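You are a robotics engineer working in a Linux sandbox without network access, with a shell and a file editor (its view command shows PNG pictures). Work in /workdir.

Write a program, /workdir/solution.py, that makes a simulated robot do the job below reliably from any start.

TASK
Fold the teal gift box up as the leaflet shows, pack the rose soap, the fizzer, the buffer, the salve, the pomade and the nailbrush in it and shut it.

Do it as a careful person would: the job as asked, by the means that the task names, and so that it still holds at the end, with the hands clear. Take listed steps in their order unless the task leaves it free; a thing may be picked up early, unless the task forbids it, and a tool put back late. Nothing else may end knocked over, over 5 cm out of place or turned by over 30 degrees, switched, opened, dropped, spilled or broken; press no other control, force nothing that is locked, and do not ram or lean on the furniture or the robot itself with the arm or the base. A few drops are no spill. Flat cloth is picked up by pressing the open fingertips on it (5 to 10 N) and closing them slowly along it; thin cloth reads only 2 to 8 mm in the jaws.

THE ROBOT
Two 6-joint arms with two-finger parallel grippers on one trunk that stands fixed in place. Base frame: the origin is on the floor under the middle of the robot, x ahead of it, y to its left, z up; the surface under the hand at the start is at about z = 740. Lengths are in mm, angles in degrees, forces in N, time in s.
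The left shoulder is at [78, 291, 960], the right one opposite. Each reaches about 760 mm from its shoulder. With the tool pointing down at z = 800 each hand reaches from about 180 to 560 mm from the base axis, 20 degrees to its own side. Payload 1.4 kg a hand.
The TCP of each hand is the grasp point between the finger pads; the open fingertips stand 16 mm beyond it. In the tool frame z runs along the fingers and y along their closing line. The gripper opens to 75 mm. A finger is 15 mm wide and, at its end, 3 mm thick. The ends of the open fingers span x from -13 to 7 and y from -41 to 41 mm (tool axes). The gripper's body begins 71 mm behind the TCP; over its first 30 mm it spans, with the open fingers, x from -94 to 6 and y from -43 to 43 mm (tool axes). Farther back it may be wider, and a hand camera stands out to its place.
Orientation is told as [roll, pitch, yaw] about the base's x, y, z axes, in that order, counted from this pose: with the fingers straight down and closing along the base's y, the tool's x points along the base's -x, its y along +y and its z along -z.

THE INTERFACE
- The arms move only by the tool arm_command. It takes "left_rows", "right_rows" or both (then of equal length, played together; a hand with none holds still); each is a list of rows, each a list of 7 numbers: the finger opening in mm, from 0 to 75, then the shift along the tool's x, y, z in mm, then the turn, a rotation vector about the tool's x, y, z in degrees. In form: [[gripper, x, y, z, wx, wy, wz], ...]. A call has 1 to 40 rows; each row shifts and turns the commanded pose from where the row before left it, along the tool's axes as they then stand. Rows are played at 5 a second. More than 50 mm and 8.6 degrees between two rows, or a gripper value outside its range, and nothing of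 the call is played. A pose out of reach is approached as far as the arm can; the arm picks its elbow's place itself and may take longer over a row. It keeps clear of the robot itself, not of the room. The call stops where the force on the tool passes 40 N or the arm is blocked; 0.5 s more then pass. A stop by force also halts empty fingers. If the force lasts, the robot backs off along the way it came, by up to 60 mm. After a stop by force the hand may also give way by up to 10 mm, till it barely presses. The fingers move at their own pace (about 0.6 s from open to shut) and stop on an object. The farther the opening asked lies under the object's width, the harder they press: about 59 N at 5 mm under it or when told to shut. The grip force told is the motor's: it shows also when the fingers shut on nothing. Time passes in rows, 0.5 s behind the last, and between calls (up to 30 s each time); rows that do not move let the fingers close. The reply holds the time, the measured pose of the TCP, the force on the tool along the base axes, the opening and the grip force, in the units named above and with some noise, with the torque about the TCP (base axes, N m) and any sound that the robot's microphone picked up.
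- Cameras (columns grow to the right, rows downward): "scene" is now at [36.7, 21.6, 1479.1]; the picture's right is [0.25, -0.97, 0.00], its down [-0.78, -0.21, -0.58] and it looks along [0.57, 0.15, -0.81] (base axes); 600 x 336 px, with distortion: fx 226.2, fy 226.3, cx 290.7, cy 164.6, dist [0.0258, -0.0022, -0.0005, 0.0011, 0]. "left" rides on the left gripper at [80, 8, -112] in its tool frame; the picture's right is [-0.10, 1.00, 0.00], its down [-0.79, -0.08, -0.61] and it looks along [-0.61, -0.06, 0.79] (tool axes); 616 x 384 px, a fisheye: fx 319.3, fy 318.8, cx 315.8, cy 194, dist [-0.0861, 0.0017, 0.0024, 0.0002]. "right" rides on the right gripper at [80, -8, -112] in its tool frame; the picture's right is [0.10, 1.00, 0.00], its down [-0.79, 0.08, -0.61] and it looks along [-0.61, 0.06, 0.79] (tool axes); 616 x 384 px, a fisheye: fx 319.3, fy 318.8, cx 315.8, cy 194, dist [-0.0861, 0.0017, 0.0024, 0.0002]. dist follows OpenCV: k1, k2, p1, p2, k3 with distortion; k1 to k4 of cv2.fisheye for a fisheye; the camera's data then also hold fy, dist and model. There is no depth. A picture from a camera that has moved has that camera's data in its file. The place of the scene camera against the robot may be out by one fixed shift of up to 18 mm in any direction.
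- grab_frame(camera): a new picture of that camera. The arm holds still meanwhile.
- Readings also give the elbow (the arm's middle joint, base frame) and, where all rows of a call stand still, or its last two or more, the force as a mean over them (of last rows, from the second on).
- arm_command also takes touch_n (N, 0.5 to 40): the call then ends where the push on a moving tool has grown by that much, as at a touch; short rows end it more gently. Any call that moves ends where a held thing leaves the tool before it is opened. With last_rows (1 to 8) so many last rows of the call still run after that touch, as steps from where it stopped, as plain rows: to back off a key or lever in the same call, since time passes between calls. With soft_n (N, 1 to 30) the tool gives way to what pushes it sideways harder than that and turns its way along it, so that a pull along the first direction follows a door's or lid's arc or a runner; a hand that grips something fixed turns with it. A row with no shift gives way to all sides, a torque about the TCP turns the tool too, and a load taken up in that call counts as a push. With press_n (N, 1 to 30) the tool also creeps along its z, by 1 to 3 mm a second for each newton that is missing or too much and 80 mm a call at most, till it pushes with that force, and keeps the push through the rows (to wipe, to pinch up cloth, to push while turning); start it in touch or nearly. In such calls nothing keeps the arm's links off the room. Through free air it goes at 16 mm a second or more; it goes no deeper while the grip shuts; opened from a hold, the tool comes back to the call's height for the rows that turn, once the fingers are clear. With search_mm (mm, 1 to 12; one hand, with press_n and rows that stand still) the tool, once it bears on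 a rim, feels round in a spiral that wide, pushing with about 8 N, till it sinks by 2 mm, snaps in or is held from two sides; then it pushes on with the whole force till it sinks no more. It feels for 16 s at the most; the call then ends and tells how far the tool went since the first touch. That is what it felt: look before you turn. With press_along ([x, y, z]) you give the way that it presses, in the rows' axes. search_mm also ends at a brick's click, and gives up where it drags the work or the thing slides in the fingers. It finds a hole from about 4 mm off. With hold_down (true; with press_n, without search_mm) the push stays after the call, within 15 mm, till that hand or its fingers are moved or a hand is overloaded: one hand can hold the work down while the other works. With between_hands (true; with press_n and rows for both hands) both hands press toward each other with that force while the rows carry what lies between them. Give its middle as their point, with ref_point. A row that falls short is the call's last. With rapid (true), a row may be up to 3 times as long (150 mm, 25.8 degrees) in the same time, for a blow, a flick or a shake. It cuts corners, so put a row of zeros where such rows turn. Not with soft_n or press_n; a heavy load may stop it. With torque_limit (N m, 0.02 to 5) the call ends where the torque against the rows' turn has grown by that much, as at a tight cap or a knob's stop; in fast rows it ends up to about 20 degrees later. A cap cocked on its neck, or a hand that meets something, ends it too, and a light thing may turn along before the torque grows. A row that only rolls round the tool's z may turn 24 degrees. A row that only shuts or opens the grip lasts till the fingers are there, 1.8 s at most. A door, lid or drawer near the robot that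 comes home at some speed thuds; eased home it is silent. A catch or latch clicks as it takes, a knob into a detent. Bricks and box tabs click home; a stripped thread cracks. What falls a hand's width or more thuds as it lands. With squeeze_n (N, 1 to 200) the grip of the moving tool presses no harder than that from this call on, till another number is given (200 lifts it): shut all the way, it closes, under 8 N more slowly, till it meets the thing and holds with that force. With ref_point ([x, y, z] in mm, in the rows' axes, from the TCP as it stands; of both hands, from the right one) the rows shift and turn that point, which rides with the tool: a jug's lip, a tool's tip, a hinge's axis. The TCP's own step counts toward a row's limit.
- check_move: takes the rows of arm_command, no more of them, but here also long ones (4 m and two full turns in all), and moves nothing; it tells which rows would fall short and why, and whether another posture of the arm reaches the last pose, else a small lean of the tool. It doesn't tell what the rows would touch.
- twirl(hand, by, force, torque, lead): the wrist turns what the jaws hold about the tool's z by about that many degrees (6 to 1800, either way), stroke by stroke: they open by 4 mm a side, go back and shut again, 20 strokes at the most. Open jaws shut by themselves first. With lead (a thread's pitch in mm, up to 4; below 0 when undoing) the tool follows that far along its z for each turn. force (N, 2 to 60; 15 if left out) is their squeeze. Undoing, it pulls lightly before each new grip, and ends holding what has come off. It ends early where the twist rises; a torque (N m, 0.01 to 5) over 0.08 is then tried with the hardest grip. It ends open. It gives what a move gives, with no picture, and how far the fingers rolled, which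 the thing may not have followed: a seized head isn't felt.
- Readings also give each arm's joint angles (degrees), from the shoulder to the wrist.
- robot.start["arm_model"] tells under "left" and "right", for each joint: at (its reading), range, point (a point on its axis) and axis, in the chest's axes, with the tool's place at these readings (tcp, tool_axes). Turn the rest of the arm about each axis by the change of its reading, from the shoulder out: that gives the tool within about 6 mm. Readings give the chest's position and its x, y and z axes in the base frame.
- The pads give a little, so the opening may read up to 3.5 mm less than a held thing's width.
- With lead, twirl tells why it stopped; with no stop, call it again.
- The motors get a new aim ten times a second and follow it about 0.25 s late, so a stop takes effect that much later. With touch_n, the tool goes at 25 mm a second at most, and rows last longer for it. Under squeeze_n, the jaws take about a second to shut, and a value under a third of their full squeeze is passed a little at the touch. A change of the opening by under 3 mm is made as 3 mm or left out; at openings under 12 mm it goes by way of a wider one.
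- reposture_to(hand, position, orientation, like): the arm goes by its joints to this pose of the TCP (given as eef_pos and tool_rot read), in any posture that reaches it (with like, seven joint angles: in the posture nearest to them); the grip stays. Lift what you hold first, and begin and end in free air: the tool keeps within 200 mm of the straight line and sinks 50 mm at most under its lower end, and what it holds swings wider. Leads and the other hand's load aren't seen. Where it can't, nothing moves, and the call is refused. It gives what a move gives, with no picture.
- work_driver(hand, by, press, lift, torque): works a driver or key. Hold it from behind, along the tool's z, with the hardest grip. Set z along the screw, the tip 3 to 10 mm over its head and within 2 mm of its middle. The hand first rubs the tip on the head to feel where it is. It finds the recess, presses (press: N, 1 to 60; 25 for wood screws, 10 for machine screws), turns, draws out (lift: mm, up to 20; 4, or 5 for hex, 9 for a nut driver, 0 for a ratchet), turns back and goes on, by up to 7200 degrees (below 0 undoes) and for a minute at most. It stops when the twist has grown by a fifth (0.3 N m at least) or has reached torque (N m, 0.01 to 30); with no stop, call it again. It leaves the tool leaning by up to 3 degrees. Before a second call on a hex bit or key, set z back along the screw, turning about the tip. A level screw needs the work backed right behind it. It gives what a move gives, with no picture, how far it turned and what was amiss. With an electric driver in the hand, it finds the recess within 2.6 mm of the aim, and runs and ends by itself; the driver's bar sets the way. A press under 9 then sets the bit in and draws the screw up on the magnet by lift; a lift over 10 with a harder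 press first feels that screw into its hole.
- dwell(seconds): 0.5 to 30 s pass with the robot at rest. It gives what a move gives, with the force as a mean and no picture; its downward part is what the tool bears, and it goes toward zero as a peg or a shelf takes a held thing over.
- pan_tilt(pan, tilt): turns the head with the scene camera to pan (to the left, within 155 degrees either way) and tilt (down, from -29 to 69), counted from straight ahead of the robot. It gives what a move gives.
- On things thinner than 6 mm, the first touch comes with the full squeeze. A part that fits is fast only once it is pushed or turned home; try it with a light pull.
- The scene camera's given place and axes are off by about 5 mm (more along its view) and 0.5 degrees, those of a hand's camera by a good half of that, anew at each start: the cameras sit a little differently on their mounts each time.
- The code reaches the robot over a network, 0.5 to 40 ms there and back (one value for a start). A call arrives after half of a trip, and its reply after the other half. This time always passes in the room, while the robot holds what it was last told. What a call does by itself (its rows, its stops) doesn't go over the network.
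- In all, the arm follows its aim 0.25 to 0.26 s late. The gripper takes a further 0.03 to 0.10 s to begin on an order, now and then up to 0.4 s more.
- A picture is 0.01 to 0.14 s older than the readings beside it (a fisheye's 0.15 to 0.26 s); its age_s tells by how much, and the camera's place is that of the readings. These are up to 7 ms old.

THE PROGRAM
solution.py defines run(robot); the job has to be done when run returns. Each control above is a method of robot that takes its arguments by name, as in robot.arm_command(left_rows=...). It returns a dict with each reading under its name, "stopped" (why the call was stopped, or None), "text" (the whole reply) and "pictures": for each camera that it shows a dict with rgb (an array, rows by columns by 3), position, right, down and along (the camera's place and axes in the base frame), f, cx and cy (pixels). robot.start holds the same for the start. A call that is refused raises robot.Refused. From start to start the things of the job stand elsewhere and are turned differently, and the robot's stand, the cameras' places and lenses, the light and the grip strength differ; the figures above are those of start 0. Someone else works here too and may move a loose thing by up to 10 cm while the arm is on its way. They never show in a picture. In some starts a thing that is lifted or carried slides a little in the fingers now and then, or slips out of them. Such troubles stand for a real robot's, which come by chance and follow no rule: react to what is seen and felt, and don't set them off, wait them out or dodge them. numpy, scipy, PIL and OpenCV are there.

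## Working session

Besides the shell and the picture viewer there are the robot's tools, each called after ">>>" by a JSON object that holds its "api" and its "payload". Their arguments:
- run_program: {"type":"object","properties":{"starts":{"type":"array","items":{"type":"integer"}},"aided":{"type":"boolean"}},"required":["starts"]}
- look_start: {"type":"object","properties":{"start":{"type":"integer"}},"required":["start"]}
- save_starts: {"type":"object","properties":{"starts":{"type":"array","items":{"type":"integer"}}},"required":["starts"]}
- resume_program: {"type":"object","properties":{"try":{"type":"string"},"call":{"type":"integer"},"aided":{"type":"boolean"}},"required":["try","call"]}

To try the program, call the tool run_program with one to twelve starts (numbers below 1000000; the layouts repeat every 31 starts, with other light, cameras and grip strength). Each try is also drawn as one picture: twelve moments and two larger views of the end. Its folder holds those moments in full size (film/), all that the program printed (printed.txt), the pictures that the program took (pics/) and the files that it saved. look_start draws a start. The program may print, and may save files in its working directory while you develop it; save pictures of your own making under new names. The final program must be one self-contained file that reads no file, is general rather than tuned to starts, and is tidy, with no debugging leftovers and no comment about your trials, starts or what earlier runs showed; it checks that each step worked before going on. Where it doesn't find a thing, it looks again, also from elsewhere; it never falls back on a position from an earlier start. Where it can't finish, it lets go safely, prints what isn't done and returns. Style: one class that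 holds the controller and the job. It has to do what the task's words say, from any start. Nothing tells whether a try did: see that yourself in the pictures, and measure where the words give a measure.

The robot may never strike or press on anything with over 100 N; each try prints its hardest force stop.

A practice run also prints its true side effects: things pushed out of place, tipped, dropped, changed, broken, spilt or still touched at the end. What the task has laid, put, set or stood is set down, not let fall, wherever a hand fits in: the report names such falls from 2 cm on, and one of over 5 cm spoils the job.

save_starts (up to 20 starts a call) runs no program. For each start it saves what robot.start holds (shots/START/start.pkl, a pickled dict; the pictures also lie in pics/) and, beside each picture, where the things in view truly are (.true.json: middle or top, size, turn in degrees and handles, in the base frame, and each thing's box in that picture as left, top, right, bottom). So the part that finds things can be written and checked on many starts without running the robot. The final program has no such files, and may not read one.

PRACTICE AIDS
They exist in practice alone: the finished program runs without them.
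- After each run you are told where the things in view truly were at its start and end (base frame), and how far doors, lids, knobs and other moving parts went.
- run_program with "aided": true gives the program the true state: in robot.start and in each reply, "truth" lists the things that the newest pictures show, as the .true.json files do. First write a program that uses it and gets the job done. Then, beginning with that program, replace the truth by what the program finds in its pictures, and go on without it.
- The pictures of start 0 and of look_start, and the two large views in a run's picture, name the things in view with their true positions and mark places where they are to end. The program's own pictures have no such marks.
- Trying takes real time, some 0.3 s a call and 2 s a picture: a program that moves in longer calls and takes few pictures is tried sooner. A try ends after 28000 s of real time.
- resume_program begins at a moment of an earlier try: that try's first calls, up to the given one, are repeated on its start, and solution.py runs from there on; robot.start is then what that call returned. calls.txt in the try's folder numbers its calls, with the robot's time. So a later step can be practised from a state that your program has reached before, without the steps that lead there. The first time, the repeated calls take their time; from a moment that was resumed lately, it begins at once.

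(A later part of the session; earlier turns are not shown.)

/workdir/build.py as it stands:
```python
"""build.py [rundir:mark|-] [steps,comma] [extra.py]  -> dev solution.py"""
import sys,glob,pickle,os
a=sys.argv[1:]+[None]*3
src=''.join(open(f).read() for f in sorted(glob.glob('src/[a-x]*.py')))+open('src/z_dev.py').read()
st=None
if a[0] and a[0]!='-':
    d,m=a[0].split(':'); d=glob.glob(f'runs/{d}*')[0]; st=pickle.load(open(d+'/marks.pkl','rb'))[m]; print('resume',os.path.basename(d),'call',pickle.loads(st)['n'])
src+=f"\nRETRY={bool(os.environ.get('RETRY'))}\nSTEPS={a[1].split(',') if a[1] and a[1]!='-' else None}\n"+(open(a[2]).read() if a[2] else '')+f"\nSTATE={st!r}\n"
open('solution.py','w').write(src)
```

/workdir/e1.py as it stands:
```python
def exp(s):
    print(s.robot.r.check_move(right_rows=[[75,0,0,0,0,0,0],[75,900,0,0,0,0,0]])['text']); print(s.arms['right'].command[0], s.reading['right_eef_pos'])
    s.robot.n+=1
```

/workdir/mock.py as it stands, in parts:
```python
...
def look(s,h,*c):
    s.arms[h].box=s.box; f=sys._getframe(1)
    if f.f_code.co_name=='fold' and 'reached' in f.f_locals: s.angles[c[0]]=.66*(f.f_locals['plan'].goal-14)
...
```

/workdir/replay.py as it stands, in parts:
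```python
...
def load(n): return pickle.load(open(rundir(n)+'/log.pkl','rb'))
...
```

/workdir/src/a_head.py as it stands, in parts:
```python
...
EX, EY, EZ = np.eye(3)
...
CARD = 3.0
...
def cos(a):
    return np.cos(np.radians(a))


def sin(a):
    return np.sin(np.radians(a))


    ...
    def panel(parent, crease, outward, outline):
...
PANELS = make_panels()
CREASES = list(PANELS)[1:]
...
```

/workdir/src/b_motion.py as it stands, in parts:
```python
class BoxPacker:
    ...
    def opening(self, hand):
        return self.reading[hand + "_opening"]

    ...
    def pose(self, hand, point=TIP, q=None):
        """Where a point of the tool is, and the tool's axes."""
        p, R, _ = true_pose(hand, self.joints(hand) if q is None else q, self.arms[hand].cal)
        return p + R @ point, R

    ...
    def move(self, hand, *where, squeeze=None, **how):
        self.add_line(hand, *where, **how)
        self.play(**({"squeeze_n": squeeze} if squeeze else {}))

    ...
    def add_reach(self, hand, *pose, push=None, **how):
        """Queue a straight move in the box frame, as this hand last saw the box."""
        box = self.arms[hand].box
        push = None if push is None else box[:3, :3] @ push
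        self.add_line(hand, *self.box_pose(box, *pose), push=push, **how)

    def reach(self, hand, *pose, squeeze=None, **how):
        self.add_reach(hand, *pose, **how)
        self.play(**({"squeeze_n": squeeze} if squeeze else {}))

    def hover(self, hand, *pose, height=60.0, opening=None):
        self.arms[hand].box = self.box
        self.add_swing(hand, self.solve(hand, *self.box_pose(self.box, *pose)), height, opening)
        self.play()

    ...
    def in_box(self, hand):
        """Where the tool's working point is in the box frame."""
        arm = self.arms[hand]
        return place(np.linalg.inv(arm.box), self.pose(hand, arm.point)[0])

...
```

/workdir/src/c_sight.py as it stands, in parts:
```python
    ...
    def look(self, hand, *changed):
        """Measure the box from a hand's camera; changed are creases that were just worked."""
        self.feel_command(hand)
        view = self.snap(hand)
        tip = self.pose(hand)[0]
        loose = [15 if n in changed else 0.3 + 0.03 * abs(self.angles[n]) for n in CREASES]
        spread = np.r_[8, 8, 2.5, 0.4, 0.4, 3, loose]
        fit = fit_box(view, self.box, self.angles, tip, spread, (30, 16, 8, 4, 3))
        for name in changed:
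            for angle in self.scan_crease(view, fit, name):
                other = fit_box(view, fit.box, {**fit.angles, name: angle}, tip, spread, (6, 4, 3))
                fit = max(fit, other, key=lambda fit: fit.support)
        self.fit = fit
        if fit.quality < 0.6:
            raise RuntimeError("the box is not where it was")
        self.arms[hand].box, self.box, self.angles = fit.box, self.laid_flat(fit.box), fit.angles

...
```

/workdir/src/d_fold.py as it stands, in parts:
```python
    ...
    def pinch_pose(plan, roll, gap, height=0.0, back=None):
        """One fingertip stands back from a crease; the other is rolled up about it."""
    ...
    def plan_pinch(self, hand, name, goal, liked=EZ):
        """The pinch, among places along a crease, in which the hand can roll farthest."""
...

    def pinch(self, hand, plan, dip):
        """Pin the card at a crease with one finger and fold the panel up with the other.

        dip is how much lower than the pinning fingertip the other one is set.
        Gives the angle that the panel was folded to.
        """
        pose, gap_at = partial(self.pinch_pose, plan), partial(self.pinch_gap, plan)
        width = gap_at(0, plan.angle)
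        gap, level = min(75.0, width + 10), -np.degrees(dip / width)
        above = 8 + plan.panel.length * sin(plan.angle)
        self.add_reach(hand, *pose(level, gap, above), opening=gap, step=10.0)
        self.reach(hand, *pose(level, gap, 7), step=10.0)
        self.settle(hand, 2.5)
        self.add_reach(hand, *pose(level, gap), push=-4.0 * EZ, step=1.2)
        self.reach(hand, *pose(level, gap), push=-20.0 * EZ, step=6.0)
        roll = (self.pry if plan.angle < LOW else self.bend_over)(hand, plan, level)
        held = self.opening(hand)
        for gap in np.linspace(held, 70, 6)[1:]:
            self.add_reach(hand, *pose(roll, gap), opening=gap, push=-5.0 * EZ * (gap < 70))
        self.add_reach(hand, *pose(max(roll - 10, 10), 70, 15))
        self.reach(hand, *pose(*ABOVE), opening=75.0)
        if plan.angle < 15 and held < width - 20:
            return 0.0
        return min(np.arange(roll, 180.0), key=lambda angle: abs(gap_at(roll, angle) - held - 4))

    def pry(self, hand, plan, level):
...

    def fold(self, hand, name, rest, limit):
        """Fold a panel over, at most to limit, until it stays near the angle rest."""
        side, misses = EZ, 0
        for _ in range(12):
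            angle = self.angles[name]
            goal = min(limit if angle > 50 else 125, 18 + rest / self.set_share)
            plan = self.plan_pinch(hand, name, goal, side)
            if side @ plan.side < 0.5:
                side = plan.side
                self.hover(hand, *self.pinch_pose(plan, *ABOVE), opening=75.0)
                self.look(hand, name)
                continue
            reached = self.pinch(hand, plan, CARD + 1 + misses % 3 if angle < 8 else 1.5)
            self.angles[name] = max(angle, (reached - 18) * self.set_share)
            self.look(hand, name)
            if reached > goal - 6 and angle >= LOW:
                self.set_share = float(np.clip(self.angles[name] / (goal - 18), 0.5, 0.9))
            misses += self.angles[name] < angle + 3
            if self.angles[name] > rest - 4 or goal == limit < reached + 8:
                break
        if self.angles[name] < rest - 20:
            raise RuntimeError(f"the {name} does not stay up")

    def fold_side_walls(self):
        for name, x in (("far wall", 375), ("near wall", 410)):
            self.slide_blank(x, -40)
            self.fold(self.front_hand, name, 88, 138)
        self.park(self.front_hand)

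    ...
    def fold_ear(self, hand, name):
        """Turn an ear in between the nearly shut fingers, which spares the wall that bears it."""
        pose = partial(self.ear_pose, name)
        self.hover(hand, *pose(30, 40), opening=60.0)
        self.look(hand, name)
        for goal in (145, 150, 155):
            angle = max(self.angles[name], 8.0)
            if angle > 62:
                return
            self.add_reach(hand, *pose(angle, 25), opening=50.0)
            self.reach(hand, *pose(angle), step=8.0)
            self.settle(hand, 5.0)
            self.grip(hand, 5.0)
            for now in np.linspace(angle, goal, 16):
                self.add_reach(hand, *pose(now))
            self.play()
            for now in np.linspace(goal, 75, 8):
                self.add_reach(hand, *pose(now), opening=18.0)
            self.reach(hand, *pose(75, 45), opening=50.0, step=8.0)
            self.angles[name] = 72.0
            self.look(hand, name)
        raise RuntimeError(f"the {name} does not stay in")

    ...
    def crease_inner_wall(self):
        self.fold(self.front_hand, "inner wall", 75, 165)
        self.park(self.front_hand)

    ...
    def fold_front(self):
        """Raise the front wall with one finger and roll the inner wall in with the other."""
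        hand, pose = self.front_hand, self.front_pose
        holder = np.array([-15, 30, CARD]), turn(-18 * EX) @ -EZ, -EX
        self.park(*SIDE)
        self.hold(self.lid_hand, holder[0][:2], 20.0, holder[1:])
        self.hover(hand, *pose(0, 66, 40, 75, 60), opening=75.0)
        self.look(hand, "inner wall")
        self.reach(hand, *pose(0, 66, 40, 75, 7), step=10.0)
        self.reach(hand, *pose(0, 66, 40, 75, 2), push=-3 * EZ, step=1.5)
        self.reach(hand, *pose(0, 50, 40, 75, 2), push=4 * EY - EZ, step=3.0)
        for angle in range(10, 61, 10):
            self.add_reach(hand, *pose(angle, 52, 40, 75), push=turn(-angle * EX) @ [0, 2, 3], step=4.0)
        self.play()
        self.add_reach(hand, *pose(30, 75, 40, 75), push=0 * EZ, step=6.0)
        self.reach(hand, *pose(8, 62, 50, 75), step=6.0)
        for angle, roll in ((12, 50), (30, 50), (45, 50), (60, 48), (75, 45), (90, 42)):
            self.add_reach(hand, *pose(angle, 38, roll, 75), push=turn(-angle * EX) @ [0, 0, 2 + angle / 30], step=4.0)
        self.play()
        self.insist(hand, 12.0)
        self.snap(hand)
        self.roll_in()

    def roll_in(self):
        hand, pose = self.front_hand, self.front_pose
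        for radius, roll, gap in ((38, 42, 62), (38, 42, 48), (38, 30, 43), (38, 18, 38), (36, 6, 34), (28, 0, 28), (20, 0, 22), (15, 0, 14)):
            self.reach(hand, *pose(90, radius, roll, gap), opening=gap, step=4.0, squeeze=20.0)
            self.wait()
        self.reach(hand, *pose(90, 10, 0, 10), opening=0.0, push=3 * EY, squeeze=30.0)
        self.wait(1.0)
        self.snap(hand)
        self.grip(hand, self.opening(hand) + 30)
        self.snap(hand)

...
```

```bash
cd /workdir && python3 - <<'E'
p='src/c_sight.py'; s=open(p).read()
s=s.replace('''        loose = [15 if n in changed else 0.3 + 0.03 * abs(self.angles[n]) for n in CREASES]
''','''        loose = [15 if n in changed else 0.3 + 0.03 * abs(self.angles[n]) for n in CREASES]
        loose += 6.0 * np.array([" ear" in n and PANELS[n].parent in changed for n in CREASES])
''')
open(p,'w').write(s)
p='src/d_fold.py'; s=open(p).read()
s=s.replace("self.fold(self.front_hand, name, 88, 138)","self.fold(self.front_hand, name, 89, 160)")
s=s.replace('"inner wall", 75, 165','"inner wall", 58, 165')
s=s.replace("for goal in (145, 150, 155):","for goal in (155, 158, 160):")
s=s.replace("            angle = max(self.angles[name], 8.0)\n","            angle = max(self.angles[name], 0.0)\n")
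s=s.replace("*pose(angle, 25), opening=50.0)","*pose(angle, 25), opening=70.0)")
open(p,'w').write(s)
E
python3 build.py 042:fold_ears fold_side_walls,fold_ears,crease_inner_wall,fold_front; N=50 python3 mock.py | grep -v "{'right box': ([^)]*)} \|{'left box': ([^)]*)} "
```

```text
resume 042_start31 call 297
calls 149 time 955 warnings 34
```

>>> {"api": "resume_program", "payload": {"try": "042_start31", "call": 297, "aided": true}}

```text
start 31: the program ran to its end; ended at 1203 s after 287 calls; force stops 0; side effects: gift is still touched; picture: runs/051_start31/film.png
truly, at the start (base frame, mm): teal gift box middle [359.0, 27.0, 741.0], turned -3.0 degrees; rose soap middle [613.0, -288.0, 750.0], turned -164.0 degrees; teal gift box inside top [359.0, 28.0, 743.0], turned -3.0 degrees; fizzer middle [375.0, -283.0, 750.0], turned 110.0 degrees; buffer middle [538.0, 491.0, 750.0], turned -153.0 degrees; salve middle [450.0, -396.0, 749.0], turned -7.0 degrees; pomade middle [365.0, 473.0, 749.0], turned -169.0 degrees; nailbrush middle [549.0, 362.0, 750.0], turned -120.0 degrees; teal gift box lid flap middle [375.0, 330.0, 741.0], turned to 0.0 degrees (shut 90.0, open 0.0); teal gift box left lid wing middle [260.0, 243.0, 741.0], turned to 0.0 degrees (shut 90.0, open 0.0); teal gift box lid middle [370.0, 234.0, 741.0], turned to 0.0 degrees (shut 90.0, open 0.0); teal gift box inner wall middle [351.0, -135.0, 741.0], turned to -0.0 degrees (shut 90.0, open 0.0); teal gift box wall top middle [352.0, -107.0, 741.0], turned to -0.0 degrees (shut 90.0, open 0.0); teal gift box left back ear middle [244.0, 139.0, 741.0], turned to 0.0 degrees (shut 90.0, open 0.0); teal gift box right lid wing middle [481.0, 231.0, 741.0],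 turned to 0.0 degrees (shut 90.0, open 0.0); teal gift box front wall middle [354.0, -79.0, 741.0], turned to -0.0 degrees (shut 90.0, open 0.0)
truly, at the end (base frame, mm): teal gift box middle [371.0, -3.0, 741.0], turned -3.0 degrees; rose soap middle [613.0, -288.0, 750.0], turned -164.0 degrees; teal gift box inside top [371.0, -1.0, 743.0], turned -3.0 degrees; fizzer middle [378.0, -337.0, 750.0], turned 90.0 degrees; buffer middle [538.0, 491.0, 750.0], turned -153.0 degrees; salve middle [450.0, -396.0, 749.0], turned -7.0 degrees; nailbrush middle [549.0, 362.0, 750.0], turned -120.0 degrees; teal gift box front wall middle [365.0, -109.0, 741.0], turned to -0.0 degrees (shut 90.0, open 0.0); teal gift box right front ear middle [436.0, -91.0, 769.0], turned to 78.3 degrees (shut 90.0, open 0.0); teal gift box wall top middle [363.0, -137.0, 742.0], turned to 0.5 degrees (shut 90.0, open 0.0); teal gift box back wall middle [377.0, 103.0, 741.0], turned to 0.0 degrees (shut 90.0, open 0.0); teal gift box left back ear middle [301.0, 85.0, 771.0], turned to 78.9 degrees (shut 90.0, open 0.0); teal gift box left front ear middle [293.0, -82.0, 771.0], turned to 79.4 degrees (shut 90.0, open 0.0); teal gift box inner wall middle [362.0, -153.0, 762.0], turned to 57.5 degrees (shut 90.0, open 0.0); teal gift box left side middle [270.0, 3.0, 766.0], turned to 78.5 degrees (shut 90.0, open 0.0); teal gift box right back ear middle [448.0, 76.0, 768.0], turned to 78.6 degrees (shut 90.0, open 0.0)
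truly, parts that move: teal gift box lid flap turns from 90 (shut) to 0 (open) degrees: 0 at the start, 0 to 0.1 on the way, 0.1 at the end; teal gift box left lid wing turns from 90 (shut) to 0 (open) degrees: 0 at the start, 0 to 0.1 on the way, 0.1 at the end; teal gift box lid turns from 90 (shut) to 0 (open) degrees: 0 at the start, 0 to 0.5 on the way, 0 at the end; teal gift box inner wall turns from 90 (shut) to 0 (open) degrees: -0 at the start, -0 to 111.1 on the way, 57.5 at the end; teal gift box wall top turns from 90 (shut) to 0 (open) degrees: -0 at the start, -2.5 to 10 on the way, 0.5 at the end; teal gift box left back ear turns from 90 (shut) to 0 (open) degrees: 0 at the start, -10.2 to 154.9 on the way, 78.9 at the end; teal gift box right lid wing turns from 90 (shut) to 0 (open) degrees: 0 at the start, 0 to 0.4 on the way, 0.4 at the end; teal gift box front wall turns from 90 (shut) to 0 (open) degrees: -0 at the start, -1.3 to 2.9 on the way, -0 at the end
-1 -4 g70/70 f0 
L . 494 grip l at -96 117 46 e 8 1 -3 F -2 -1 -2 g5/5 f3 box=368,-1,y1,t0 near back ear=15
 . 496 fold_ear155 l at -89 43 50 e -0 -1 -1 F -0 -0 0 g4/5 f2 near back ear=155 near wall=84
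 . 497 fold_ear75 l at -69 89 99 e -0 1 -0 F 1 0 3 g50/50 f0 near back ear=79 near wall=78
 look 501 l q0.76 near back ear~79(79) 
 . 502 withdraw l at -66 86 98 e -3 0 -1 F 0 0 2 g50/50 f0 
 . 503 withdraw r at 0 -160 73 e 1 -0 -1 F 0 -0 5 g0/0 f0 
== crease_inner_wall from call 506 t=1066
 look 509 r q0.92 inner wall~-3(0) 
[30 g49 f16 23 10][45 g47 f13 44 6][58 g43 f14 58 2] look 522 r q0.94 inner wall~22(24) box=375,0,y-3,t0 inner wall=24
[30 g35 f13 65 2]L[45 g23 f0 100 7 -0 85][58 g22 f0 111] look 539 r q0.85 inner wall~57(58) box=371,-3,y-3,t0 inner wall=58 rim=1
== fold_front from call 540 t=1134
 . 544 hold l at -8 36 97 e 1 -0 1 F 0 -1 -1 g0/0 f4 
 look 546 l q0.98 
 . 547 hold l at -17 32 5 e -2 2 2 F -0 -2 -25 g0/0 f4 
 . 548 fold_front r at 1 -90 110 e 1 -0 1 F -0 2 -1 g75/75 f0 
 look 550 r q0.89 inner wall~58(58) 
 . 551 fold_front r at 0 -144 13 e 0 4 6 F -1 2 -5 g75/75 f0 inner wall=36 rim=-2
 . 552 fold_front r at 0 -141 9 e 0 7 7 F -0 1 -8 g75/75 f0 inner wall=34
 . 553 fold_front r at 2 -119 6 e 2 13 4 F 0 1 -1 g75/75 f0 inner wall=42
 . 554 fold_front r at 3 -95 55 e 3 14 9 F -0 0 -1 g75/75 f0 
 . 555 fold_front r at -1 -145 12 e -1 -2 3 F 1 2 -2 g75/75 f0 inner wall=29
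 . 556 fold_front r at 4 -62 54 e 4 21 14 F -0 0 -2 g75/75 f0 
 . 557 insist r at 4 -77 44 e 4 6 4 F -0 -1 -0 g75/75 f0 inner wall=58
 . 558 insist r at 1 -83 42 e 2 1 2 F -0 -1 -1 g75/75 f0 
 . 559 insist r at 1 -83 41 e 1 -0 2 F -0 -0 -2 g75/75 f0 
 . 562 roll_in r at -6 -90 29 e -6 -7 -11 F 0 0 -0 g63/62 f0 rim=0
 . 564 roll_in r at -6 -90 28 e -6 -7 -11 F 0 0 0 g51/48 f0 
 . 566 roll_in r at -6 -91 29 e -5 -8 -10 F -1 0 -2 g42/43 f0 
 . 568 roll_in r at -4 -88 32 e -4 -5 -8 F -1 -0 -2 g39/38 f0 
 . 570 roll_in r at -4 -87 31 e -4 -4 -7 F -0 -0 -0 g33/34 f0 
 . 572 roll_in r at -2 -85 23 e -2 -2 -7 F -0 -0 -1 g27/28 f0 
 . 574 roll_in r at -3 -86 15 e -3 -3 -6 F -0 -0 -3 g22/22 f0 
 . 576 roll_in r at -3 -86 10 e -3 -3 -6 F -0 -0 -3 g16/14 f0 
 . 578 roll_in r at 1 -72 9 e 1 11 -3 F 0 0 -1 g0/0 f45 
 . 582 grip r at 1 -72 9 e 1 12 -3 F 0 0 -1 g30/30 f0 
== end 584
last {'box': array([371.,  -3.,  -3.,   0.]), 'near wall': 78, 'far wall': 85, 'far front ear': 78, 'far back ear': 79, 'near front ear': 80, 'near back ear': 79, 'inner wall': 58, 'rim': 0, 'front wall': 0}
```

```bash
cd /workdir && grep -v "^ \. " runs/051*/printed.txt | cut -c1-250 | head -40
```

```text
== fold_side_walls from call 297 t=594
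 found 305 [386.3 -38.2 740. ] yaw-2.3 box=385,-31,y-2,t0
 look 309 r q0.91 near wall=80 far wall=74
 look 312 l q0.88 
 found 322 [373.9 -40.2 740. ] yaw-0.3 box=373,-33,y0,t0
 look 325 r q0.82 far wall~76(74) 
[21 g38 f2 132][28 g33 f0 135 -3 -3][35 g29 f2 137 -6 -6]L[42 g22 f0 136 -2 -2]L[46 g18 f0 135 0 -1][46 g18 f0 -2] look 344 r q0.81 far wall~83(81) box=352,-29,y-3,t0 far wall=81
[21 g35 f0 128][28 g29 f0 135][35 g23 f5 139 -8 -8][42 g17 f8 141 -12 -12][46 g14 f8 144 -16 -16][46 g14 f8 ] look 359 r q0.89 far wall~84(84) box=340,-26,y-4,t0 far wall=84 far front ear=-1 far back ear=-1
 found 365 [341.1 -32.7 740. ] yaw-3.5 
 look 369 r q0.94 
 look 372 l q0.89 
 found 382 [422.1 -41.5 740. ] yaw-1.8 box=420,-34,y-2,t0
 look 386 r q0.91 
 look 389 l q0.89 
 found 399 [407.7 -39.4 740. ] yaw-0.6 box=407,-33,y-1,t0
 look 403 r q0.89 near wall~80(80) 
[21 g29 f7 -4 -3][28 g21 f6 139 -8 -8][34 g15 f6 -10 -10][34 g15 f5 ] look 416 r q0.90 near wall~82(82) box=416,-30,y1,t0 near wall=82 near front ear=0 near back ear=0
== fold_ears from call 418 t=835
 found 422 [416.5 -37.2 740. ] yaw0.5 
 look 426 r q0.89 
 look 429 l q0.89 
 found 439 [371.1  -5.8 740. ] yaw0.3 box=371,1,y0,t0
 look 442 l q0.98 
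 look 446 r q0.99 far front ear~-1(-1) 
L . 449 grip r at 97 -116 45 e -4 -0 -4 F 1 -1 -2 g5/5 f2 box=374,-1,y1,t0 far front ear=15
 look 456 r q0.83 far front ear~78(78) 
 look 459 r q0.72 near front ear~0(0) 
L . 462 grip r at -97 -115 45 e 5 1 -3 F -1 0 -1 g6/5 f2 box=370,-1,y0,t0 near front ear=14 near wall=88
 look 469 r q0.69 near front ear~80(80) 
 look 477 r q0.88 
 look 481 l q0.95 far back ear~-1(-1) 
 look 488 l q0.92 far back ear~78(79) 
 look 491 l q0.84 near back ear~1(0) 
L . 494 grip l at -96 117 46 e 8 1 -3 F -2 -1 -2 g5/5 f3 box=368,-1,y1,t0 near back ear=15
 look 501 l q0.76 near back ear~79(79) 
== crease_inner_wall from call 506 t=1066
 look 509 r q0.92 inner wall~-3(0) 
[30 g49 f16 23 10][45 g47 f13 44 6][58 g43 f14 58 2] look 522 r q0.94 inner wall~22(24) box=375,0,y-3,t0 inner wall=24
[30 g35 f13 65 2]L[45 g23 f0 100 7 -0 85][58 g22 f0 111] look 539 r q0.85 inner wall~57(58) box=371,-3,y-3,t0 inner wall=58 rim=1
== fold_front from call 540 t=1134
```

```bash
cd /workdir && python3 - <<'E'
p='src/d_fold.py'; s=open(p).read()
s=s.replace('''        held = self.opening(hand)
        for gap in''','''        held = self.opening(hand)
        reached = min(np.arange(roll, 180.0), key=lambda angle: abs(gap_at(roll, angle) - held - 4))
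        if goal > plan.goal > 130:
            reached = self.bear_down(hand, plan, goal)
        for gap in''')
s=s.replace('''        if plan.angle < 15 and held < width - 20:
            return 0.0
        return min(np.arange(roll, 180.0), key=lambda angle: abs(gap_at(roll, angle) - held - 4))
''','''        return 0.0 if plan.angle < 15 and held < width - 20 else reached
''')
s=s.replace("def pinch(self, hand, plan, dip):","def pinch(self, hand, plan, goal, dip):")
s=s.replace("self.pinch(hand, plan, CARD","self.pinch(hand, plan, goal, CARD")
s=s.replace('''            plan = self.plan_pinch(hand, name, goal, side)
''','''            eared = name in ("near wall", "far wall")
            plan = self.plan_pinch(hand, name, min(goal, 131) if eared else goal, side)
''')
s=s.replace('''    def fold(self, hand''','''    def bear_down(self, hand, plan, goal):
        """Press a wall that leans far over still lower, with the outer finger alone.

        The other fingertip is raised so far that it lands when the wall is at the goal.
        """
        outward, gap = plan.panel.outward, self.opening(hand)
        tip = self.in_box(hand) + gap * (outward * cos(plan.roll) + EZ * sin(plan.roll))
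        radius = np.hypot((tip - plan.spot) @ outward, tip[2] - CARD)
        end = plan.spot + radius * (outward * cos(goal) + EZ * sin(goal)) + CARD / 2 * EZ
        roll = np.degrees(np.arcsin(min(radius * sin(goal) / gap, 0.5)))
        _, along, side, offset = self.pinch_pose(plan, roll, gap)
        push = -EZ - 0.25 * outward
        self.reach(hand, tip, along, side, -offset, opening=gap, push=13 * push, step=4.0)
        self.reach(hand, end, along, side, -offset, push=26 * push, step=3.0)
        self.move(hand, push=10 * push)
        return goal

    def fold(self, hand''')
s=s.replace("for goal in (155, 158, 160):","for goal in (147, 152, 156):")
s=s.replace("self.add_reach(hand, *pose(now), opening=18.0)","self.add_reach(hand, *pose(now), opening=5.0 if now > 115 else 18.0)")
a=s.index("        self.hover(hand, *pose(0, 66"); b=s.index("        self.reach(hand, *pose(0, 66, 40, 75, 2)")
s=s[:a]+'''        self.hover(hand, *pose(0, 90, 40, 75, 60), opening=75.0)
        self.look(hand, "inner wall")
        self.add_reach(hand, *pose(0, 90, 40, 75, 25), step=10.0)
        self.reach(hand, *pose(0, 70, 40, 75, 7), step=10.0)
'''+s[b:]
open(p,'w').write(s)
E
python3 build.py 042:fold_ears fold_side_walls,fold_ears,crease_inner_wall,fold_front; N=50 python3 mock.py | grep -v "{'right box': ([^)]*)} \|{'left box': ([^)]*)} "
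```

```text
resume 042_start31 call 297
call 75 {'right q': array([ 33.,  69.,  52.,  85.,  62., -63.])} ['pinch:990', 'fold:1050 near wall', 'fold_side_walls:1064 near wall']
calls 171 time 985 warnings 30
```

>>> {"api": "resume_program", "payload": {"try": "042_start31", "call": 297, "aided": true}}

```text
start 31: the program ran to its end; ended at 1209 s after 290 calls; force stops 0; side effects: gift is still touched; gift roll is still touched; gift inner is still touched; picture: runs/052_start31/film.png
truly, at the start (base frame, mm): teal gift box middle [359.0, 27.0, 741.0], turned -3.0 degrees; rose soap middle [613.0, -288.0, 750.0], turned -164.0 degrees; teal gift box inside top [359.0, 28.0, 743.0], turned -3.0 degrees; fizzer middle [375.0, -283.0, 750.0], turned 110.0 degrees; buffer middle [538.0, 491.0, 750.0], turned -153.0 degrees; salve middle [450.0, -396.0, 749.0], turned -7.0 degrees; pomade middle [365.0, 473.0, 749.0], turned -169.0 degrees; nailbrush middle [549.0, 362.0, 750.0], turned -120.0 degrees; teal gift box lid flap middle [375.0, 330.0, 741.0], turned to 0.0 degrees (shut 90.0, open 0.0); teal gift box left lid wing middle [260.0, 243.0, 741.0], turned to 0.0 degrees (shut 90.0, open 0.0); teal gift box lid middle [370.0, 234.0, 741.0], turned to 0.0 degrees (shut 90.0, open 0.0); teal gift box inner wall middle [351.0, -135.0, 741.0], turned to -0.0 degrees (shut 90.0, open 0.0); teal gift box wall top middle [352.0, -107.0, 741.0], turned to -0.0 degrees (shut 90.0, open 0.0); teal gift box left back ear middle [244.0, 139.0, 741.0], turned to 0.0 degrees (shut 90.0, open 0.0); teal gift box right lid wing middle [481.0, 231.0, 741.0], turned to 0.0 degrees (shut 90.0, open 0.0); teal gift box front wall middle [354.0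, -79.0, 741.0], turned to -0.0 degrees (shut 90.0, open 0.0)
truly, at the end (base frame, mm): teal gift box middle [368.0, -3.0, 741.0], turned -8.0 degrees; rose soap middle [613.0, -288.0, 750.0], turned -164.0 degrees; teal gift box inside top [368.0, -1.0, 743.0], turned -8.0 degrees; fizzer middle [378.0, -337.0, 750.0], turned 90.0 degrees; buffer middle [538.0, 491.0, 750.0], turned -153.0 degrees; salve middle [450.0, -396.0, 749.0], turned -7.0 degrees; nailbrush middle [549.0, 362.0, 750.0], turned -120.0 degrees; teal gift box front wall middle [355.0, -94.0, 764.0], turned to 64.6 degrees (shut 90.0, open 0.0); teal gift box wall top middle [353.0, -106.0, 789.0], turned to 0.7 degrees (shut 90.0, open 0.0); teal gift box inner wall middle [355.0, -93.0, 812.0], turned to 60.4 degrees (shut 90.0, open 0.0); teal gift box left front ear middle [286.0, -73.0, 770.0], turned to 83.9 degrees (shut 90.0, open 0.0); teal gift box right front ear middle [428.0, -94.0, 771.0], turned to 83.5 degrees (shut 90.0, open 0.0); teal gift box back wall middle [383.0, 102.0, 741.0], turned to 0.0 degrees (shut 90.0, open 0.0); teal gift box left back ear middle [306.0, 92.0, 770.0], turned to 74.8 degrees (shut 90.0, open 0.0); teal gift box left side middle [268.0, 11.0, 766.0], turned to 80.9 degrees (shut 90.0, open 0.0); teal gift box right back ear middle [453.0, 71.0, 770.0], turned to 75.7 degrees (shut 90.0, open 0.0)
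truly, parts that move: teal gift box lid flap turns from 90 (shut) to 0 (open) degrees: 0 at the start, 0 to 0.1 on the way, 0.1 at the end; teal gift box left lid wing turns from 90 (shut) to 0 (open) degrees: 0 at the start, 0 to 0.1 on the way, 0.1 at the end; teal gift box lid turns from 90 (shut) to 0 (open) degrees: 0 at the start, 0 to 0.7 on the way, 0 at the end; teal gift box inner wall turns from 90 (shut) to 0 (open) degrees: -0 at the start, -0 to 108.2 on the way, 60.4 at the end; teal gift box wall top turns from 90 (shut) to 0 (open) degrees: -0 at the start, -2.7 to 9.8 on the way, 0.7 at the end; teal gift box left back ear turns from 90 (shut) to 0 (open) degrees: 0 at the start, -3.7 to 143.5 on the way, 74.8 at the end; teal gift box right lid wing turns from 90 (shut) to 0 (open) degrees: 0 at the start, 0 to 0.4 on the way, 0.4 at the end; teal gift box front wall turns from 90 (shut) to 0 (open) degrees: -0 at the start, -0.2 to 92.2 on the way, 64.6 at the end
l at -65 88 98 e -2 0 -1 F 0 0 1 g50/50 f0 
 . 508 withdraw r at -0 -160 73 e 0 0 -1 F 0 -0 5 g0/0 f2 
== crease_inner_wall from call 511 t=1073
 look 514 r q0.91 inner wall~-2(0) 
[30 g49 f11 24 10][45 g43 f15 44 4][58 g43 f13 58 2] look 528 r q0.90 inner wall~23(25) box=367,-6,y-5,t0 inner wall=25
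[30 g36 f16 64]L[45 g23 f0 99 4 -0][58 g23 f0 108 9] look 545 r q0.87 inner wall~58(57) box=368,-3,y-8,t0 inner wall=57 rim=1
== fold_front from call 546 t=1142
 . 550 hold l at -7 36 98 e 2 -0 2 F -0 -1 -2 g0/0 f13 
 look 552 l q0.98 
 . 553 hold l at -17 31 5 e -2 1 2 F -0 -1 -24 g0/0 f13 
 . 554 fold_front r at -1 -116 106 e -1 -2 -2 F -0 3 -1 g75/75 f0 
 look 556 r q0.89 inner wall~58(57) 
 . 557 fold_front r at -3 -153 6 e -3 -1 -1 F 0 1 -3 g75/75 f0 
 . 558 fold_front r at -3 -152 3 e -3 -5 1 F -0 4 -9 g75/75 f0 
 . 559 fold_front r at 1 -136 3 e 1 -5 1 F -0 8 -6 g75/75 f0 front wall=3
 . 560 fold_front r at 1 -112 44 e 1 -3 -2 F -0 4 -0 g75/75 f0 front wall=56 far front ear=81 near front ear=79 near wall=76
 . 561 fold_front r at -2 -144 6 e -2 -1 -2 F 0 0 1 g75/75 f0 front wall=25 near front ear=76 far front ear=77
 . 562 fold_front r at 1 -83 38 e 1 0 -2 F -0 5 -0 g75/75 f0 front wall=91 far front ear=92 near front ear=92
 . 565 roll_in r at 1 -81 39 e 1 2 -0 F 0 4 1 g64/62 f2 far front ear=98 near front ear=96
 . 567 roll_in r at 1 -83 42 e 1 1 3 F 0 6 -1 g57/48 f14 front wall=86 far front ear=88 near front ear=88 inner wall=69 rim=-2
 . 569 roll_in r at 1 -82 42 e 1 1 2 F -1 6 -3 g53/43 f17 inner wall=84
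 . 571 roll_in r at 0 -76 42 e 0 7 3 F -0 4 -2 g52/38 f16 front wall=91 inner wall=87 rim=-1 far front ear=92 near front ear=99
 . 573 roll_in r at 1 -75 43 e 1 8 6 F -0 4 -4 g49/34 f16 far front ear=92 inner wall=92 rim=2 near wall=79
 . 575 roll_in r at 1 -73 42 e 1 10 13 F -0 4 -6 g48/28 f16 inner wall=96
 . 577 roll_in r at 1 -71 42 e 1 12 20 F 0 4 -12 g48/22 f15 inner wall=98 far front ear=90 near front ear=97
 . 579 roll_in r at 0 -68 41 e 0 15 24 F 0 4 -13 g48/14 f16 inner wall=99 front wall=89 near wall=81
 . 581 roll_in r at 1 -67 40 e 1 17 29 F 0 2 -14 g47/0 f26 inner wall=103 rim=-2 near front ear=95
 . 585 grip r at -1 -73 13 e -0 10 2 F 0 1 -2 g75/75 f1 front wall=65 rim=1 inner wall=60 near front ear=84 far front ear=84
== end 587
last {'box': array([368.,  -3.,  -8.,   0.]), 'far wall': 84, 'near wall': 81, 'far front ear': 84, 'far back ear': 76, 'near front ear': 84, 'near back ear': 75, 'inner wall': 60, 'rim': 1, 'front wall': 65}
```

```bash
cd /workdir && grep -v "^ \. .*\(fold_\|hold\|withdraw\|grip\|roll_in\)" runs/052*/printed.txt | cut -c1-250 | head -40
```

```text
== fold_side_walls from call 297 t=594
 found 305 [386.4 -38.2 740. ] yaw-2.3 box=385,-31,y-2,t0
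 look 309 r q0.92 far wall=74 near wall=80
 look 312 l q0.88 
 found 322 [373.6 -40.1 740. ] yaw-0.4 box=373,-33,y0,t0
 look 325 r q0.83 far wall~76(74) 
[21 g52 f0 102][28 g48 f0 110][35 g44 f0 118][42 g36 f0 129][46 g34 f0 ][46 g34 f0 ] . 338 bear_down r at 75 -37 21 e -2 3 -9 F -4 -1 -11 g35/34 f0 box=361,-31,y-1,t0 far wall=121
 . 339 bear_down r at 72 -40 17 e 5 -4 -1 F -9 1 -20 g34/34 f0 far wall=124
 . 340 bear_down r at 73 -36 21 e 6 0 3 F -4 0 -9 g35/34 f0 far wall=121
 look 343 r q0.90 far wall~80(78) box=363,-30,y-1,t0 far wall=78
[21 g52 f0 104][28 g48 f0 112][35 g44 f0 120][42 g37 f0 130][46 g34 f0 135 -2 -2][46 g34 f0 ] . 356 bear_down r at 70 -38 22 e 0 2 -7 F -4 -1 -12 g35/34 f4 box=360,-29,y-1,t0 far wall=140 far front ear=-7 far back ear=-7
 . 357 bear_down r at 65 -41 16 e 4 -5 -0 F -9 1 -23 g36/34 f8 far wall=146 far front ear=-20 far back ear=-20
 . 358 bear_down r at 67 -38 19 e 5 -1 3 F -3 0 -10 g35/34 f3 far front ear=-24 far back ear=-25
 look 361 r q0.80 far wall~86(85) box=368,-28,y0,t0 far wall=85 far front ear=-9 far back ear=-9
 found 365 [369.6 -34.9 740. ] yaw-0.2 
 look 369 r q0.90 
 look 372 l q0.87 
 found 382 [423.3 -40.6 740. ] yaw-0.6 box=422,-34,y-1,t0
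 look 386 r q0.90 
 look 389 l q0.89 
 found 399 [405.8 -39.9 740. ] yaw-0.1 box=405,-33,y0,t0
 look 403 r q0.92 near wall~80(80) 
[21 g39 f0 123][28 g36 f0 129][34 g32 f0 134][34 g32 f0 ] . 414 bear_down r at -83 -21 20 e -3 0 -7 F 4 -0 -11 g34/32 f4 box=403,-33,y0,t0 near wall=138 near front ear=-4 near back ear=-4
 . 415 bear_down r at -67 -18 15 e 3 0 2 F 7 0 -27 g33/32 f1 box=428,-24,y3,t0 near wall=136
 . 416 bear_down r at -63 -17 14 e 7 1 1 F 2 -0 -10 g33/32 f4 near front ear=-1 near back ear=-1
 look 419 r q0.93 near wall~81(80) box=421,-26,y3,t0 near wall=80
== fold_ears from call 421 t=845
 found 425 [422.7 -33.2 740. ] yaw2.7 
 look 429 r q0.93 
 look 432 l q0.89 
 found 442 [371.9  -8.  740. ] yaw0.8 box=371,-1,y1,t0
 look 445 l q0.98 
 look 449 r q0.96 far front ear~-9(-9) 
L . 453 fold_ear147 r at 79 -45 50 e -1 1 -1 F -0 0 0 g5/5 f3 far front ear=146 far wall=83
L . 455 fold_ear75 r at 62 -88 95 e -2 0 -2 F 1 -0 3 g50/50 f0 far front ear=77
 look 459 r q0.84 far front ear~77(77) 
 look 462 r q0.70 near front ear~-0(-1) 
L . 465 grip r at -96 -115 48 e 6 1 -1 F -1 1 -3 g5/5 f2 box=366,0,y0,t0 near front ear=14 near wall=86
 look 472 r q0.75 near front ear~77(76) 
 look 480 r q0.88 
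```

```bash
cd /workdir && python3 - <<'E'
p='src/d_fold.py'; s=open(p).read()
s=s.replace("((38, 42, 62), (38, 42, 48), (38, 30, 43),","((38, 58, 75), (38, 58, 60), (38, 58, 45), (38, 44, 44), (38, 30, 41),")
open(p,'w').write(s)
E
python3 build.py 052:roll roll_in; N=50 python3 mock.py
```

```text
resume 052_start31 call 564

calls 12 time 1194 warnings 0
```

>>> {"api": "resume_program", "payload": {"try": "052_start31", "call": 564, "aided": true}}

```text
start 31: the program ran to its end; ended at 1215 s after 27 calls; force stops 0; side effects: gift is still touched; gift inner is still touched; picture: runs/053_start31/film.png
truly, at the start (base frame, mm): teal gift box middle [359.0, 27.0, 741.0], turned -3.0 degrees; rose soap middle [613.0, -288.0, 750.0], turned -164.0 degrees; teal gift box inside top [359.0, 28.0, 743.0], turned -3.0 degrees; fizzer middle [375.0, -283.0, 750.0], turned 110.0 degrees; buffer middle [538.0, 491.0, 750.0], turned -153.0 degrees; salve middle [450.0, -396.0, 749.0], turned -7.0 degrees; pomade middle [365.0, 473.0, 749.0], turned -169.0 degrees; nailbrush middle [549.0, 362.0, 750.0], turned -120.0 degrees; teal gift box lid flap middle [375.0, 330.0, 741.0], turned to 0.0 degrees (shut 90.0, open 0.0); teal gift box left lid wing middle [260.0, 243.0, 741.0], turned to 0.0 degrees (shut 90.0, open 0.0); teal gift box lid middle [370.0, 234.0, 741.0], turned to 0.0 degrees (shut 90.0, open 0.0); teal gift box inner wall middle [351.0, -135.0, 741.0], turned to -0.0 degrees (shut 90.0, open 0.0); teal gift box wall top middle [352.0, -107.0, 741.0], turned to -0.0 degrees (shut 90.0, open 0.0); teal gift box left back ear middle [244.0, 139.0, 741.0], turned to 0.0 degrees (shut 90.0, open 0.0); teal gift box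 right lid wing middle [481.0, 231.0, 741.0], turned to 0.0 degrees (shut 90.0, open 0.0); teal gift box front wall middle [354.0, -79.0, 741.0], turned to -0.0 degrees (shut 90.0, open 0.0)
truly, at the end (base frame, mm): teal gift box middle [368.0, -3.0, 741.0], turned -8.0 degrees; rose soap middle [613.0, -288.0, 750.0], turned -164.0 degrees; teal gift box inside top [368.0, -1.0, 743.0], turned -8.0 degrees; fizzer middle [378.0, -337.0, 750.0], turned 90.0 degrees; buffer middle [538.0, 491.0, 750.0], turned -153.0 degrees; salve middle [450.0, -396.0, 749.0], turned -7.0 degrees; pomade middle [365.0, 473.0, 749.0], turned -169.0 degrees; nailbrush middle [549.0, 362.0, 750.0], turned -120.0 degrees; teal gift box inner wall middle [360.0, -55.0, 798.0], turned to 76.0 degrees (shut 90.0, open 0.0); teal gift box wall top middle [357.0, -80.0, 794.0], turned to 7.9 degrees (shut 90.0, open 0.0); teal gift box front wall middle [357.0, -82.0, 766.0], turned to 93.6 degrees (shut 90.0, open 0.0); teal gift box back wall middle [383.0, 103.0, 741.0], turned to 0.0 degrees (shut 90.0, open 0.0); teal gift box left back ear middle [305.0, 93.0, 771.0], turned to 74.8 degrees (shut 90.0, open 0.0); teal gift box left front ear middle [284.0, -61.0, 771.0], turned to 106.8 degrees (shut 90.0, open 0.0); teal gift box left side middle [267.0, 12.0, 766.0], turned to 77.8 degrees (shut 90.0, open 0.0); teal gift box right back ear middle [455.0, 71.0, 771.0], turned to 75.7 degrees (shut 90.0, open 0.0)
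truly, parts that move: teal gift box lid flap turns from 90 (shut) to 0 (open) degrees: 0 at the start, 0 to 0.1 on the way, 0.1 at the end; teal gift box left lid wing turns from 90 (shut) to 0 (open) degrees: 0 at the start, 0 to 0.1 on the way, 0.1 at the end; teal gift box lid turns from 90 (shut) to 0 (open) degrees: 0 at the start, 0 to 0.7 on the way, 0 at the end; teal gift box inner wall turns from 90 (shut) to 0 (open) degrees: -0 at the start, -0 to 108.2 on the way, 76 at the end; teal gift box wall top turns from 90 (shut) to 0 (open) degrees: -0 at the start, -0.3 to 10.4 on the way, 7.9 at the end; teal gift box left back ear turns from 90 (shut) to 0 (open) degrees: 0 at the start, -3.7 to 143.5 on the way, 74.8 at the end; teal gift box right lid wing turns from 90 (shut) to 0 (open) degrees: 0 at the start, 0 to 0.4 on the way, 0.4 at the end; teal gift box front wall turns from 90 (shut) to 0 (open) degrees: -0 at the start, -0.2 to 95 on the way, 93.6 at the end
== roll_in from call 564 t=1184
 . 565 roll_in r at -0 -82 40 e -0 1 0 F 0 4 2 g75/75 f0 box=368,-3,y-8,t0 inner wall=57 front wall=91 near back ear=75 far front ear=93 near front ear=93 near wall=75
 . 567 roll_in r at -2 -82 40 e -2 1 0 F 0 4 0 g60/60 f1 near front ear=95 far front ear=97
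 . 569 roll_in r at -3 -82 40 e -3 1 1 F 0 4 1 g46/45 f1 far front ear=96
 . 571 roll_in r at -2 -81 41 e -2 2 1 F -0 4 -2 g46/44 f2 near front ear=97 rim=2 inner wall=61 far front ear=99
 . 573 roll_in r at -3 -81 43 e -3 2 4 F -0 6 -4 g40/41 f1 rim=5 inner wall=70 front wall=93 near front ear=103 far front ear=107
 . 575 roll_in r at -3 -81 49 e -3 2 10 F -0 6 -7 g37/38 f0 inner wall=73 rim=6 near front ear=104 far front ear=109
 . 577 roll_in r at -2 -79 54 e -2 4 17 F -0 5 -9 g34/34 f0 inner wall=75 rim=8 near front ear=106 near wall=77
 . 579 roll_in r at -2 -76 57 e -2 7 27 F -0 5 -13 g29/28 f5 inner wall=77
 . 581 roll_in r at -2 -77 56 e -2 6 35 F 0 5 -18 g23/22 f6 rim=10 near front ear=108
 . 583 roll_in r at -1 -75 56 e -1 8 40 F -0 6 -20 g16/14 f11 near wall=78
 . 585 roll_in r at -0 -78 57 e -0 5 45 F -0 4 -23 g0/0 f44 front wall=95 far front ear=120 near front ear=118
 . 589 grip r at 0 -65 58 e 0 19 47 F 0 3 -23 g30/30 f0 rim=8 front wall=94 far front ear=106 near front ear=107
== end 591
last {'box': array([368.,  -3.,  -8.,   0.]), 'inner wall': 77, 'front wall': 94, 'near back ear': 75, 'far front ear': 106, 'near front ear': 107, 'near wall': 78, 'rim': 8}
```

```bash
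cd /workdir && python3 - <<'E'
from replay import *
for run_,a,b,side in (('036',304,319,'left'),('052',352,360,'right')):
  st,log=load(run_)
  for n,k,A,o in log:
    if a<=n<=b and k=='arm_command':
        T={t['name'][14:]:t.get('now') for t in o.get('truth',[])}
        print(n,[T.get(x) for x in(side+' side',side+' front ear',side+' back ear','front wall','back wall')],o['right_opening'],o['right_finger_force'],np.array(o['right_force']),A.get('squeeze_n'),round(A['right_rows'][-1][0]))
print([t for t in o['truth'] if 'ear' in t['name'] or 'side' in t['name']][:3])
E
```

```text
304 [80.1, -0.8, -0.8, 0.0, -0.0] 66.0 0.1 [ 1.2  0.5 -1. ] None 66
305 [80.1, -0.8, -0.8, 0.0, -0.0] 66.0 0.0 [ 2.3  0.3 -1.7] None 66
306 [80.0, -0.8, -0.8, 0.0, -0.0] 65.8 0.1 [ 2.5 -3.1 30.2] None 66
307 [88.0, -0.8, -0.8, 0.0, 0.0] 57.2 9.2 [-3.3 -2.7 29.7] 13.0 48
308 [92.8, -0.8, -0.8, 0.0, 0.0] 56.7 7.3 [-8.2 -0.2 28.9] 13.0 43
309 [120.0, -0.8, -0.8, 0.0, 0.0] 53.6 9.3 [-4.6  1.4 28.7] 13.0 46
310 [135.4, -1.8, -1.7, 0.0, 0.0] 47.3 9.0 [-4.6 -1.1 27.3] 13.0 40
311 [138.6, -7.0, -7.0, 0.0, 0.0] 41.9 10.7 [-5.3 -1.2 26.3] 13.0 33
312 [141.4, -13.8, -13.8, 0.0, 0.0] 37.4 7.7 [-5.4 -0.8 24.3] 13.0 27
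313 [145.4, -22.7, -22.7, 0.0, 0.0] 28.6 7.0 [-2.4  1.2 22.4] 13.0 23
314 [148.4, -31.2, -31.2, 0.0, 0.0] 21.6 7.7 [-8.1  0.7 23.3] 13.0 17
315 [150.0, -38.6, -38.6, 0.0, 0.0] 19.8 8.1 [-7.4  0.6 22.2] 13.0 17
316 [128.3, -25.5, -25.5, 0.0, -0.0] 16.9 0.6 [2.9 1.1 1.5] 13.0 17
317 [149.6, -39.0, -39.0, 0.0, 0.0] 17.7 5.9 [-3.7  1.8 20.8] 13.0 17
318 [87.8, -25.7, -25.7, 0.1, 0.0] 74.9 0.1 [ 3.6  2.4 -1.2] None 75
352 [120.0, -0.6, -0.6, 0.0, 0.0] 44.2 0.1 [ 1.9  0.1 19.6] 13.0 43
353 [130.1, -0.6, -0.6, 0.0, 0.0] 37.4 0.1 [-0.9 -0.6 21.6] 13.0 38
354 [135.3, -1.8, -1.8, 0.0, 0.0] 33.8 0.0 [-2.3 -0.1 23.9] 13.0 35
355 [135.3, -2.0, -2.0, 0.0, 0.0] 33.8 0.1 [-1.7 -1.8 23.7] 13.0 35
356 [140.0, -7.0, -7.1, 0.0, 0.0] 35.1 4.3 [ 1.2 -1.2  9.7] None 34
357 [146.2, -19.8, -20.0, 0.0, 0.0] 35.9 8.4 [ 9.8 -0.9 27.5] None 34
358 [146.4, -24.4, -24.6, 0.0, 0.0] 35.1 3.1 [ 0.9 -1.3 12.9] None 34
359 [85.2, -8.6, -8.8, 0.0, -0.0] 74.9 0.0 [-3.5 -1.6 -1.1] None 75
[{'name': 'teal gift box inside', 'top': [368.0, -1.0, 743.0], 'size': [166.0, 126.0], 'yaw': -8.0}, {'name': 'teal gift box left front ear', 'centre': [286.0, -73.0, 770.0], 'handles': [[309.0, -79.0, 764.0]], 'moves': 'turns', 'axis': [-0.16, 0.02, 0.99], 'pivot': [257.0, -66.0, 766.0], 'now': 83.9, 'shut_open': [90.0, 0.0]}, {'name': 'teal gift box right front ear', 'centre': [428.0, -94.0, 771.0], 'handles': [[405.0, -93.0, 770.0]], 'moves': 'turns', 'axis': [-0.17, 0.02, -0.99], 'pivot': [457.0, -94.0, 766.0], 'now': 83.5, 'shut_open': [90.0, 0.0]}]
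```

```bash
cd /workdir
echo "QUIET=1.5" > e1.py; python3 build.py - calibrate,fold_side_walls e1.py
```

```text
(no output)
```

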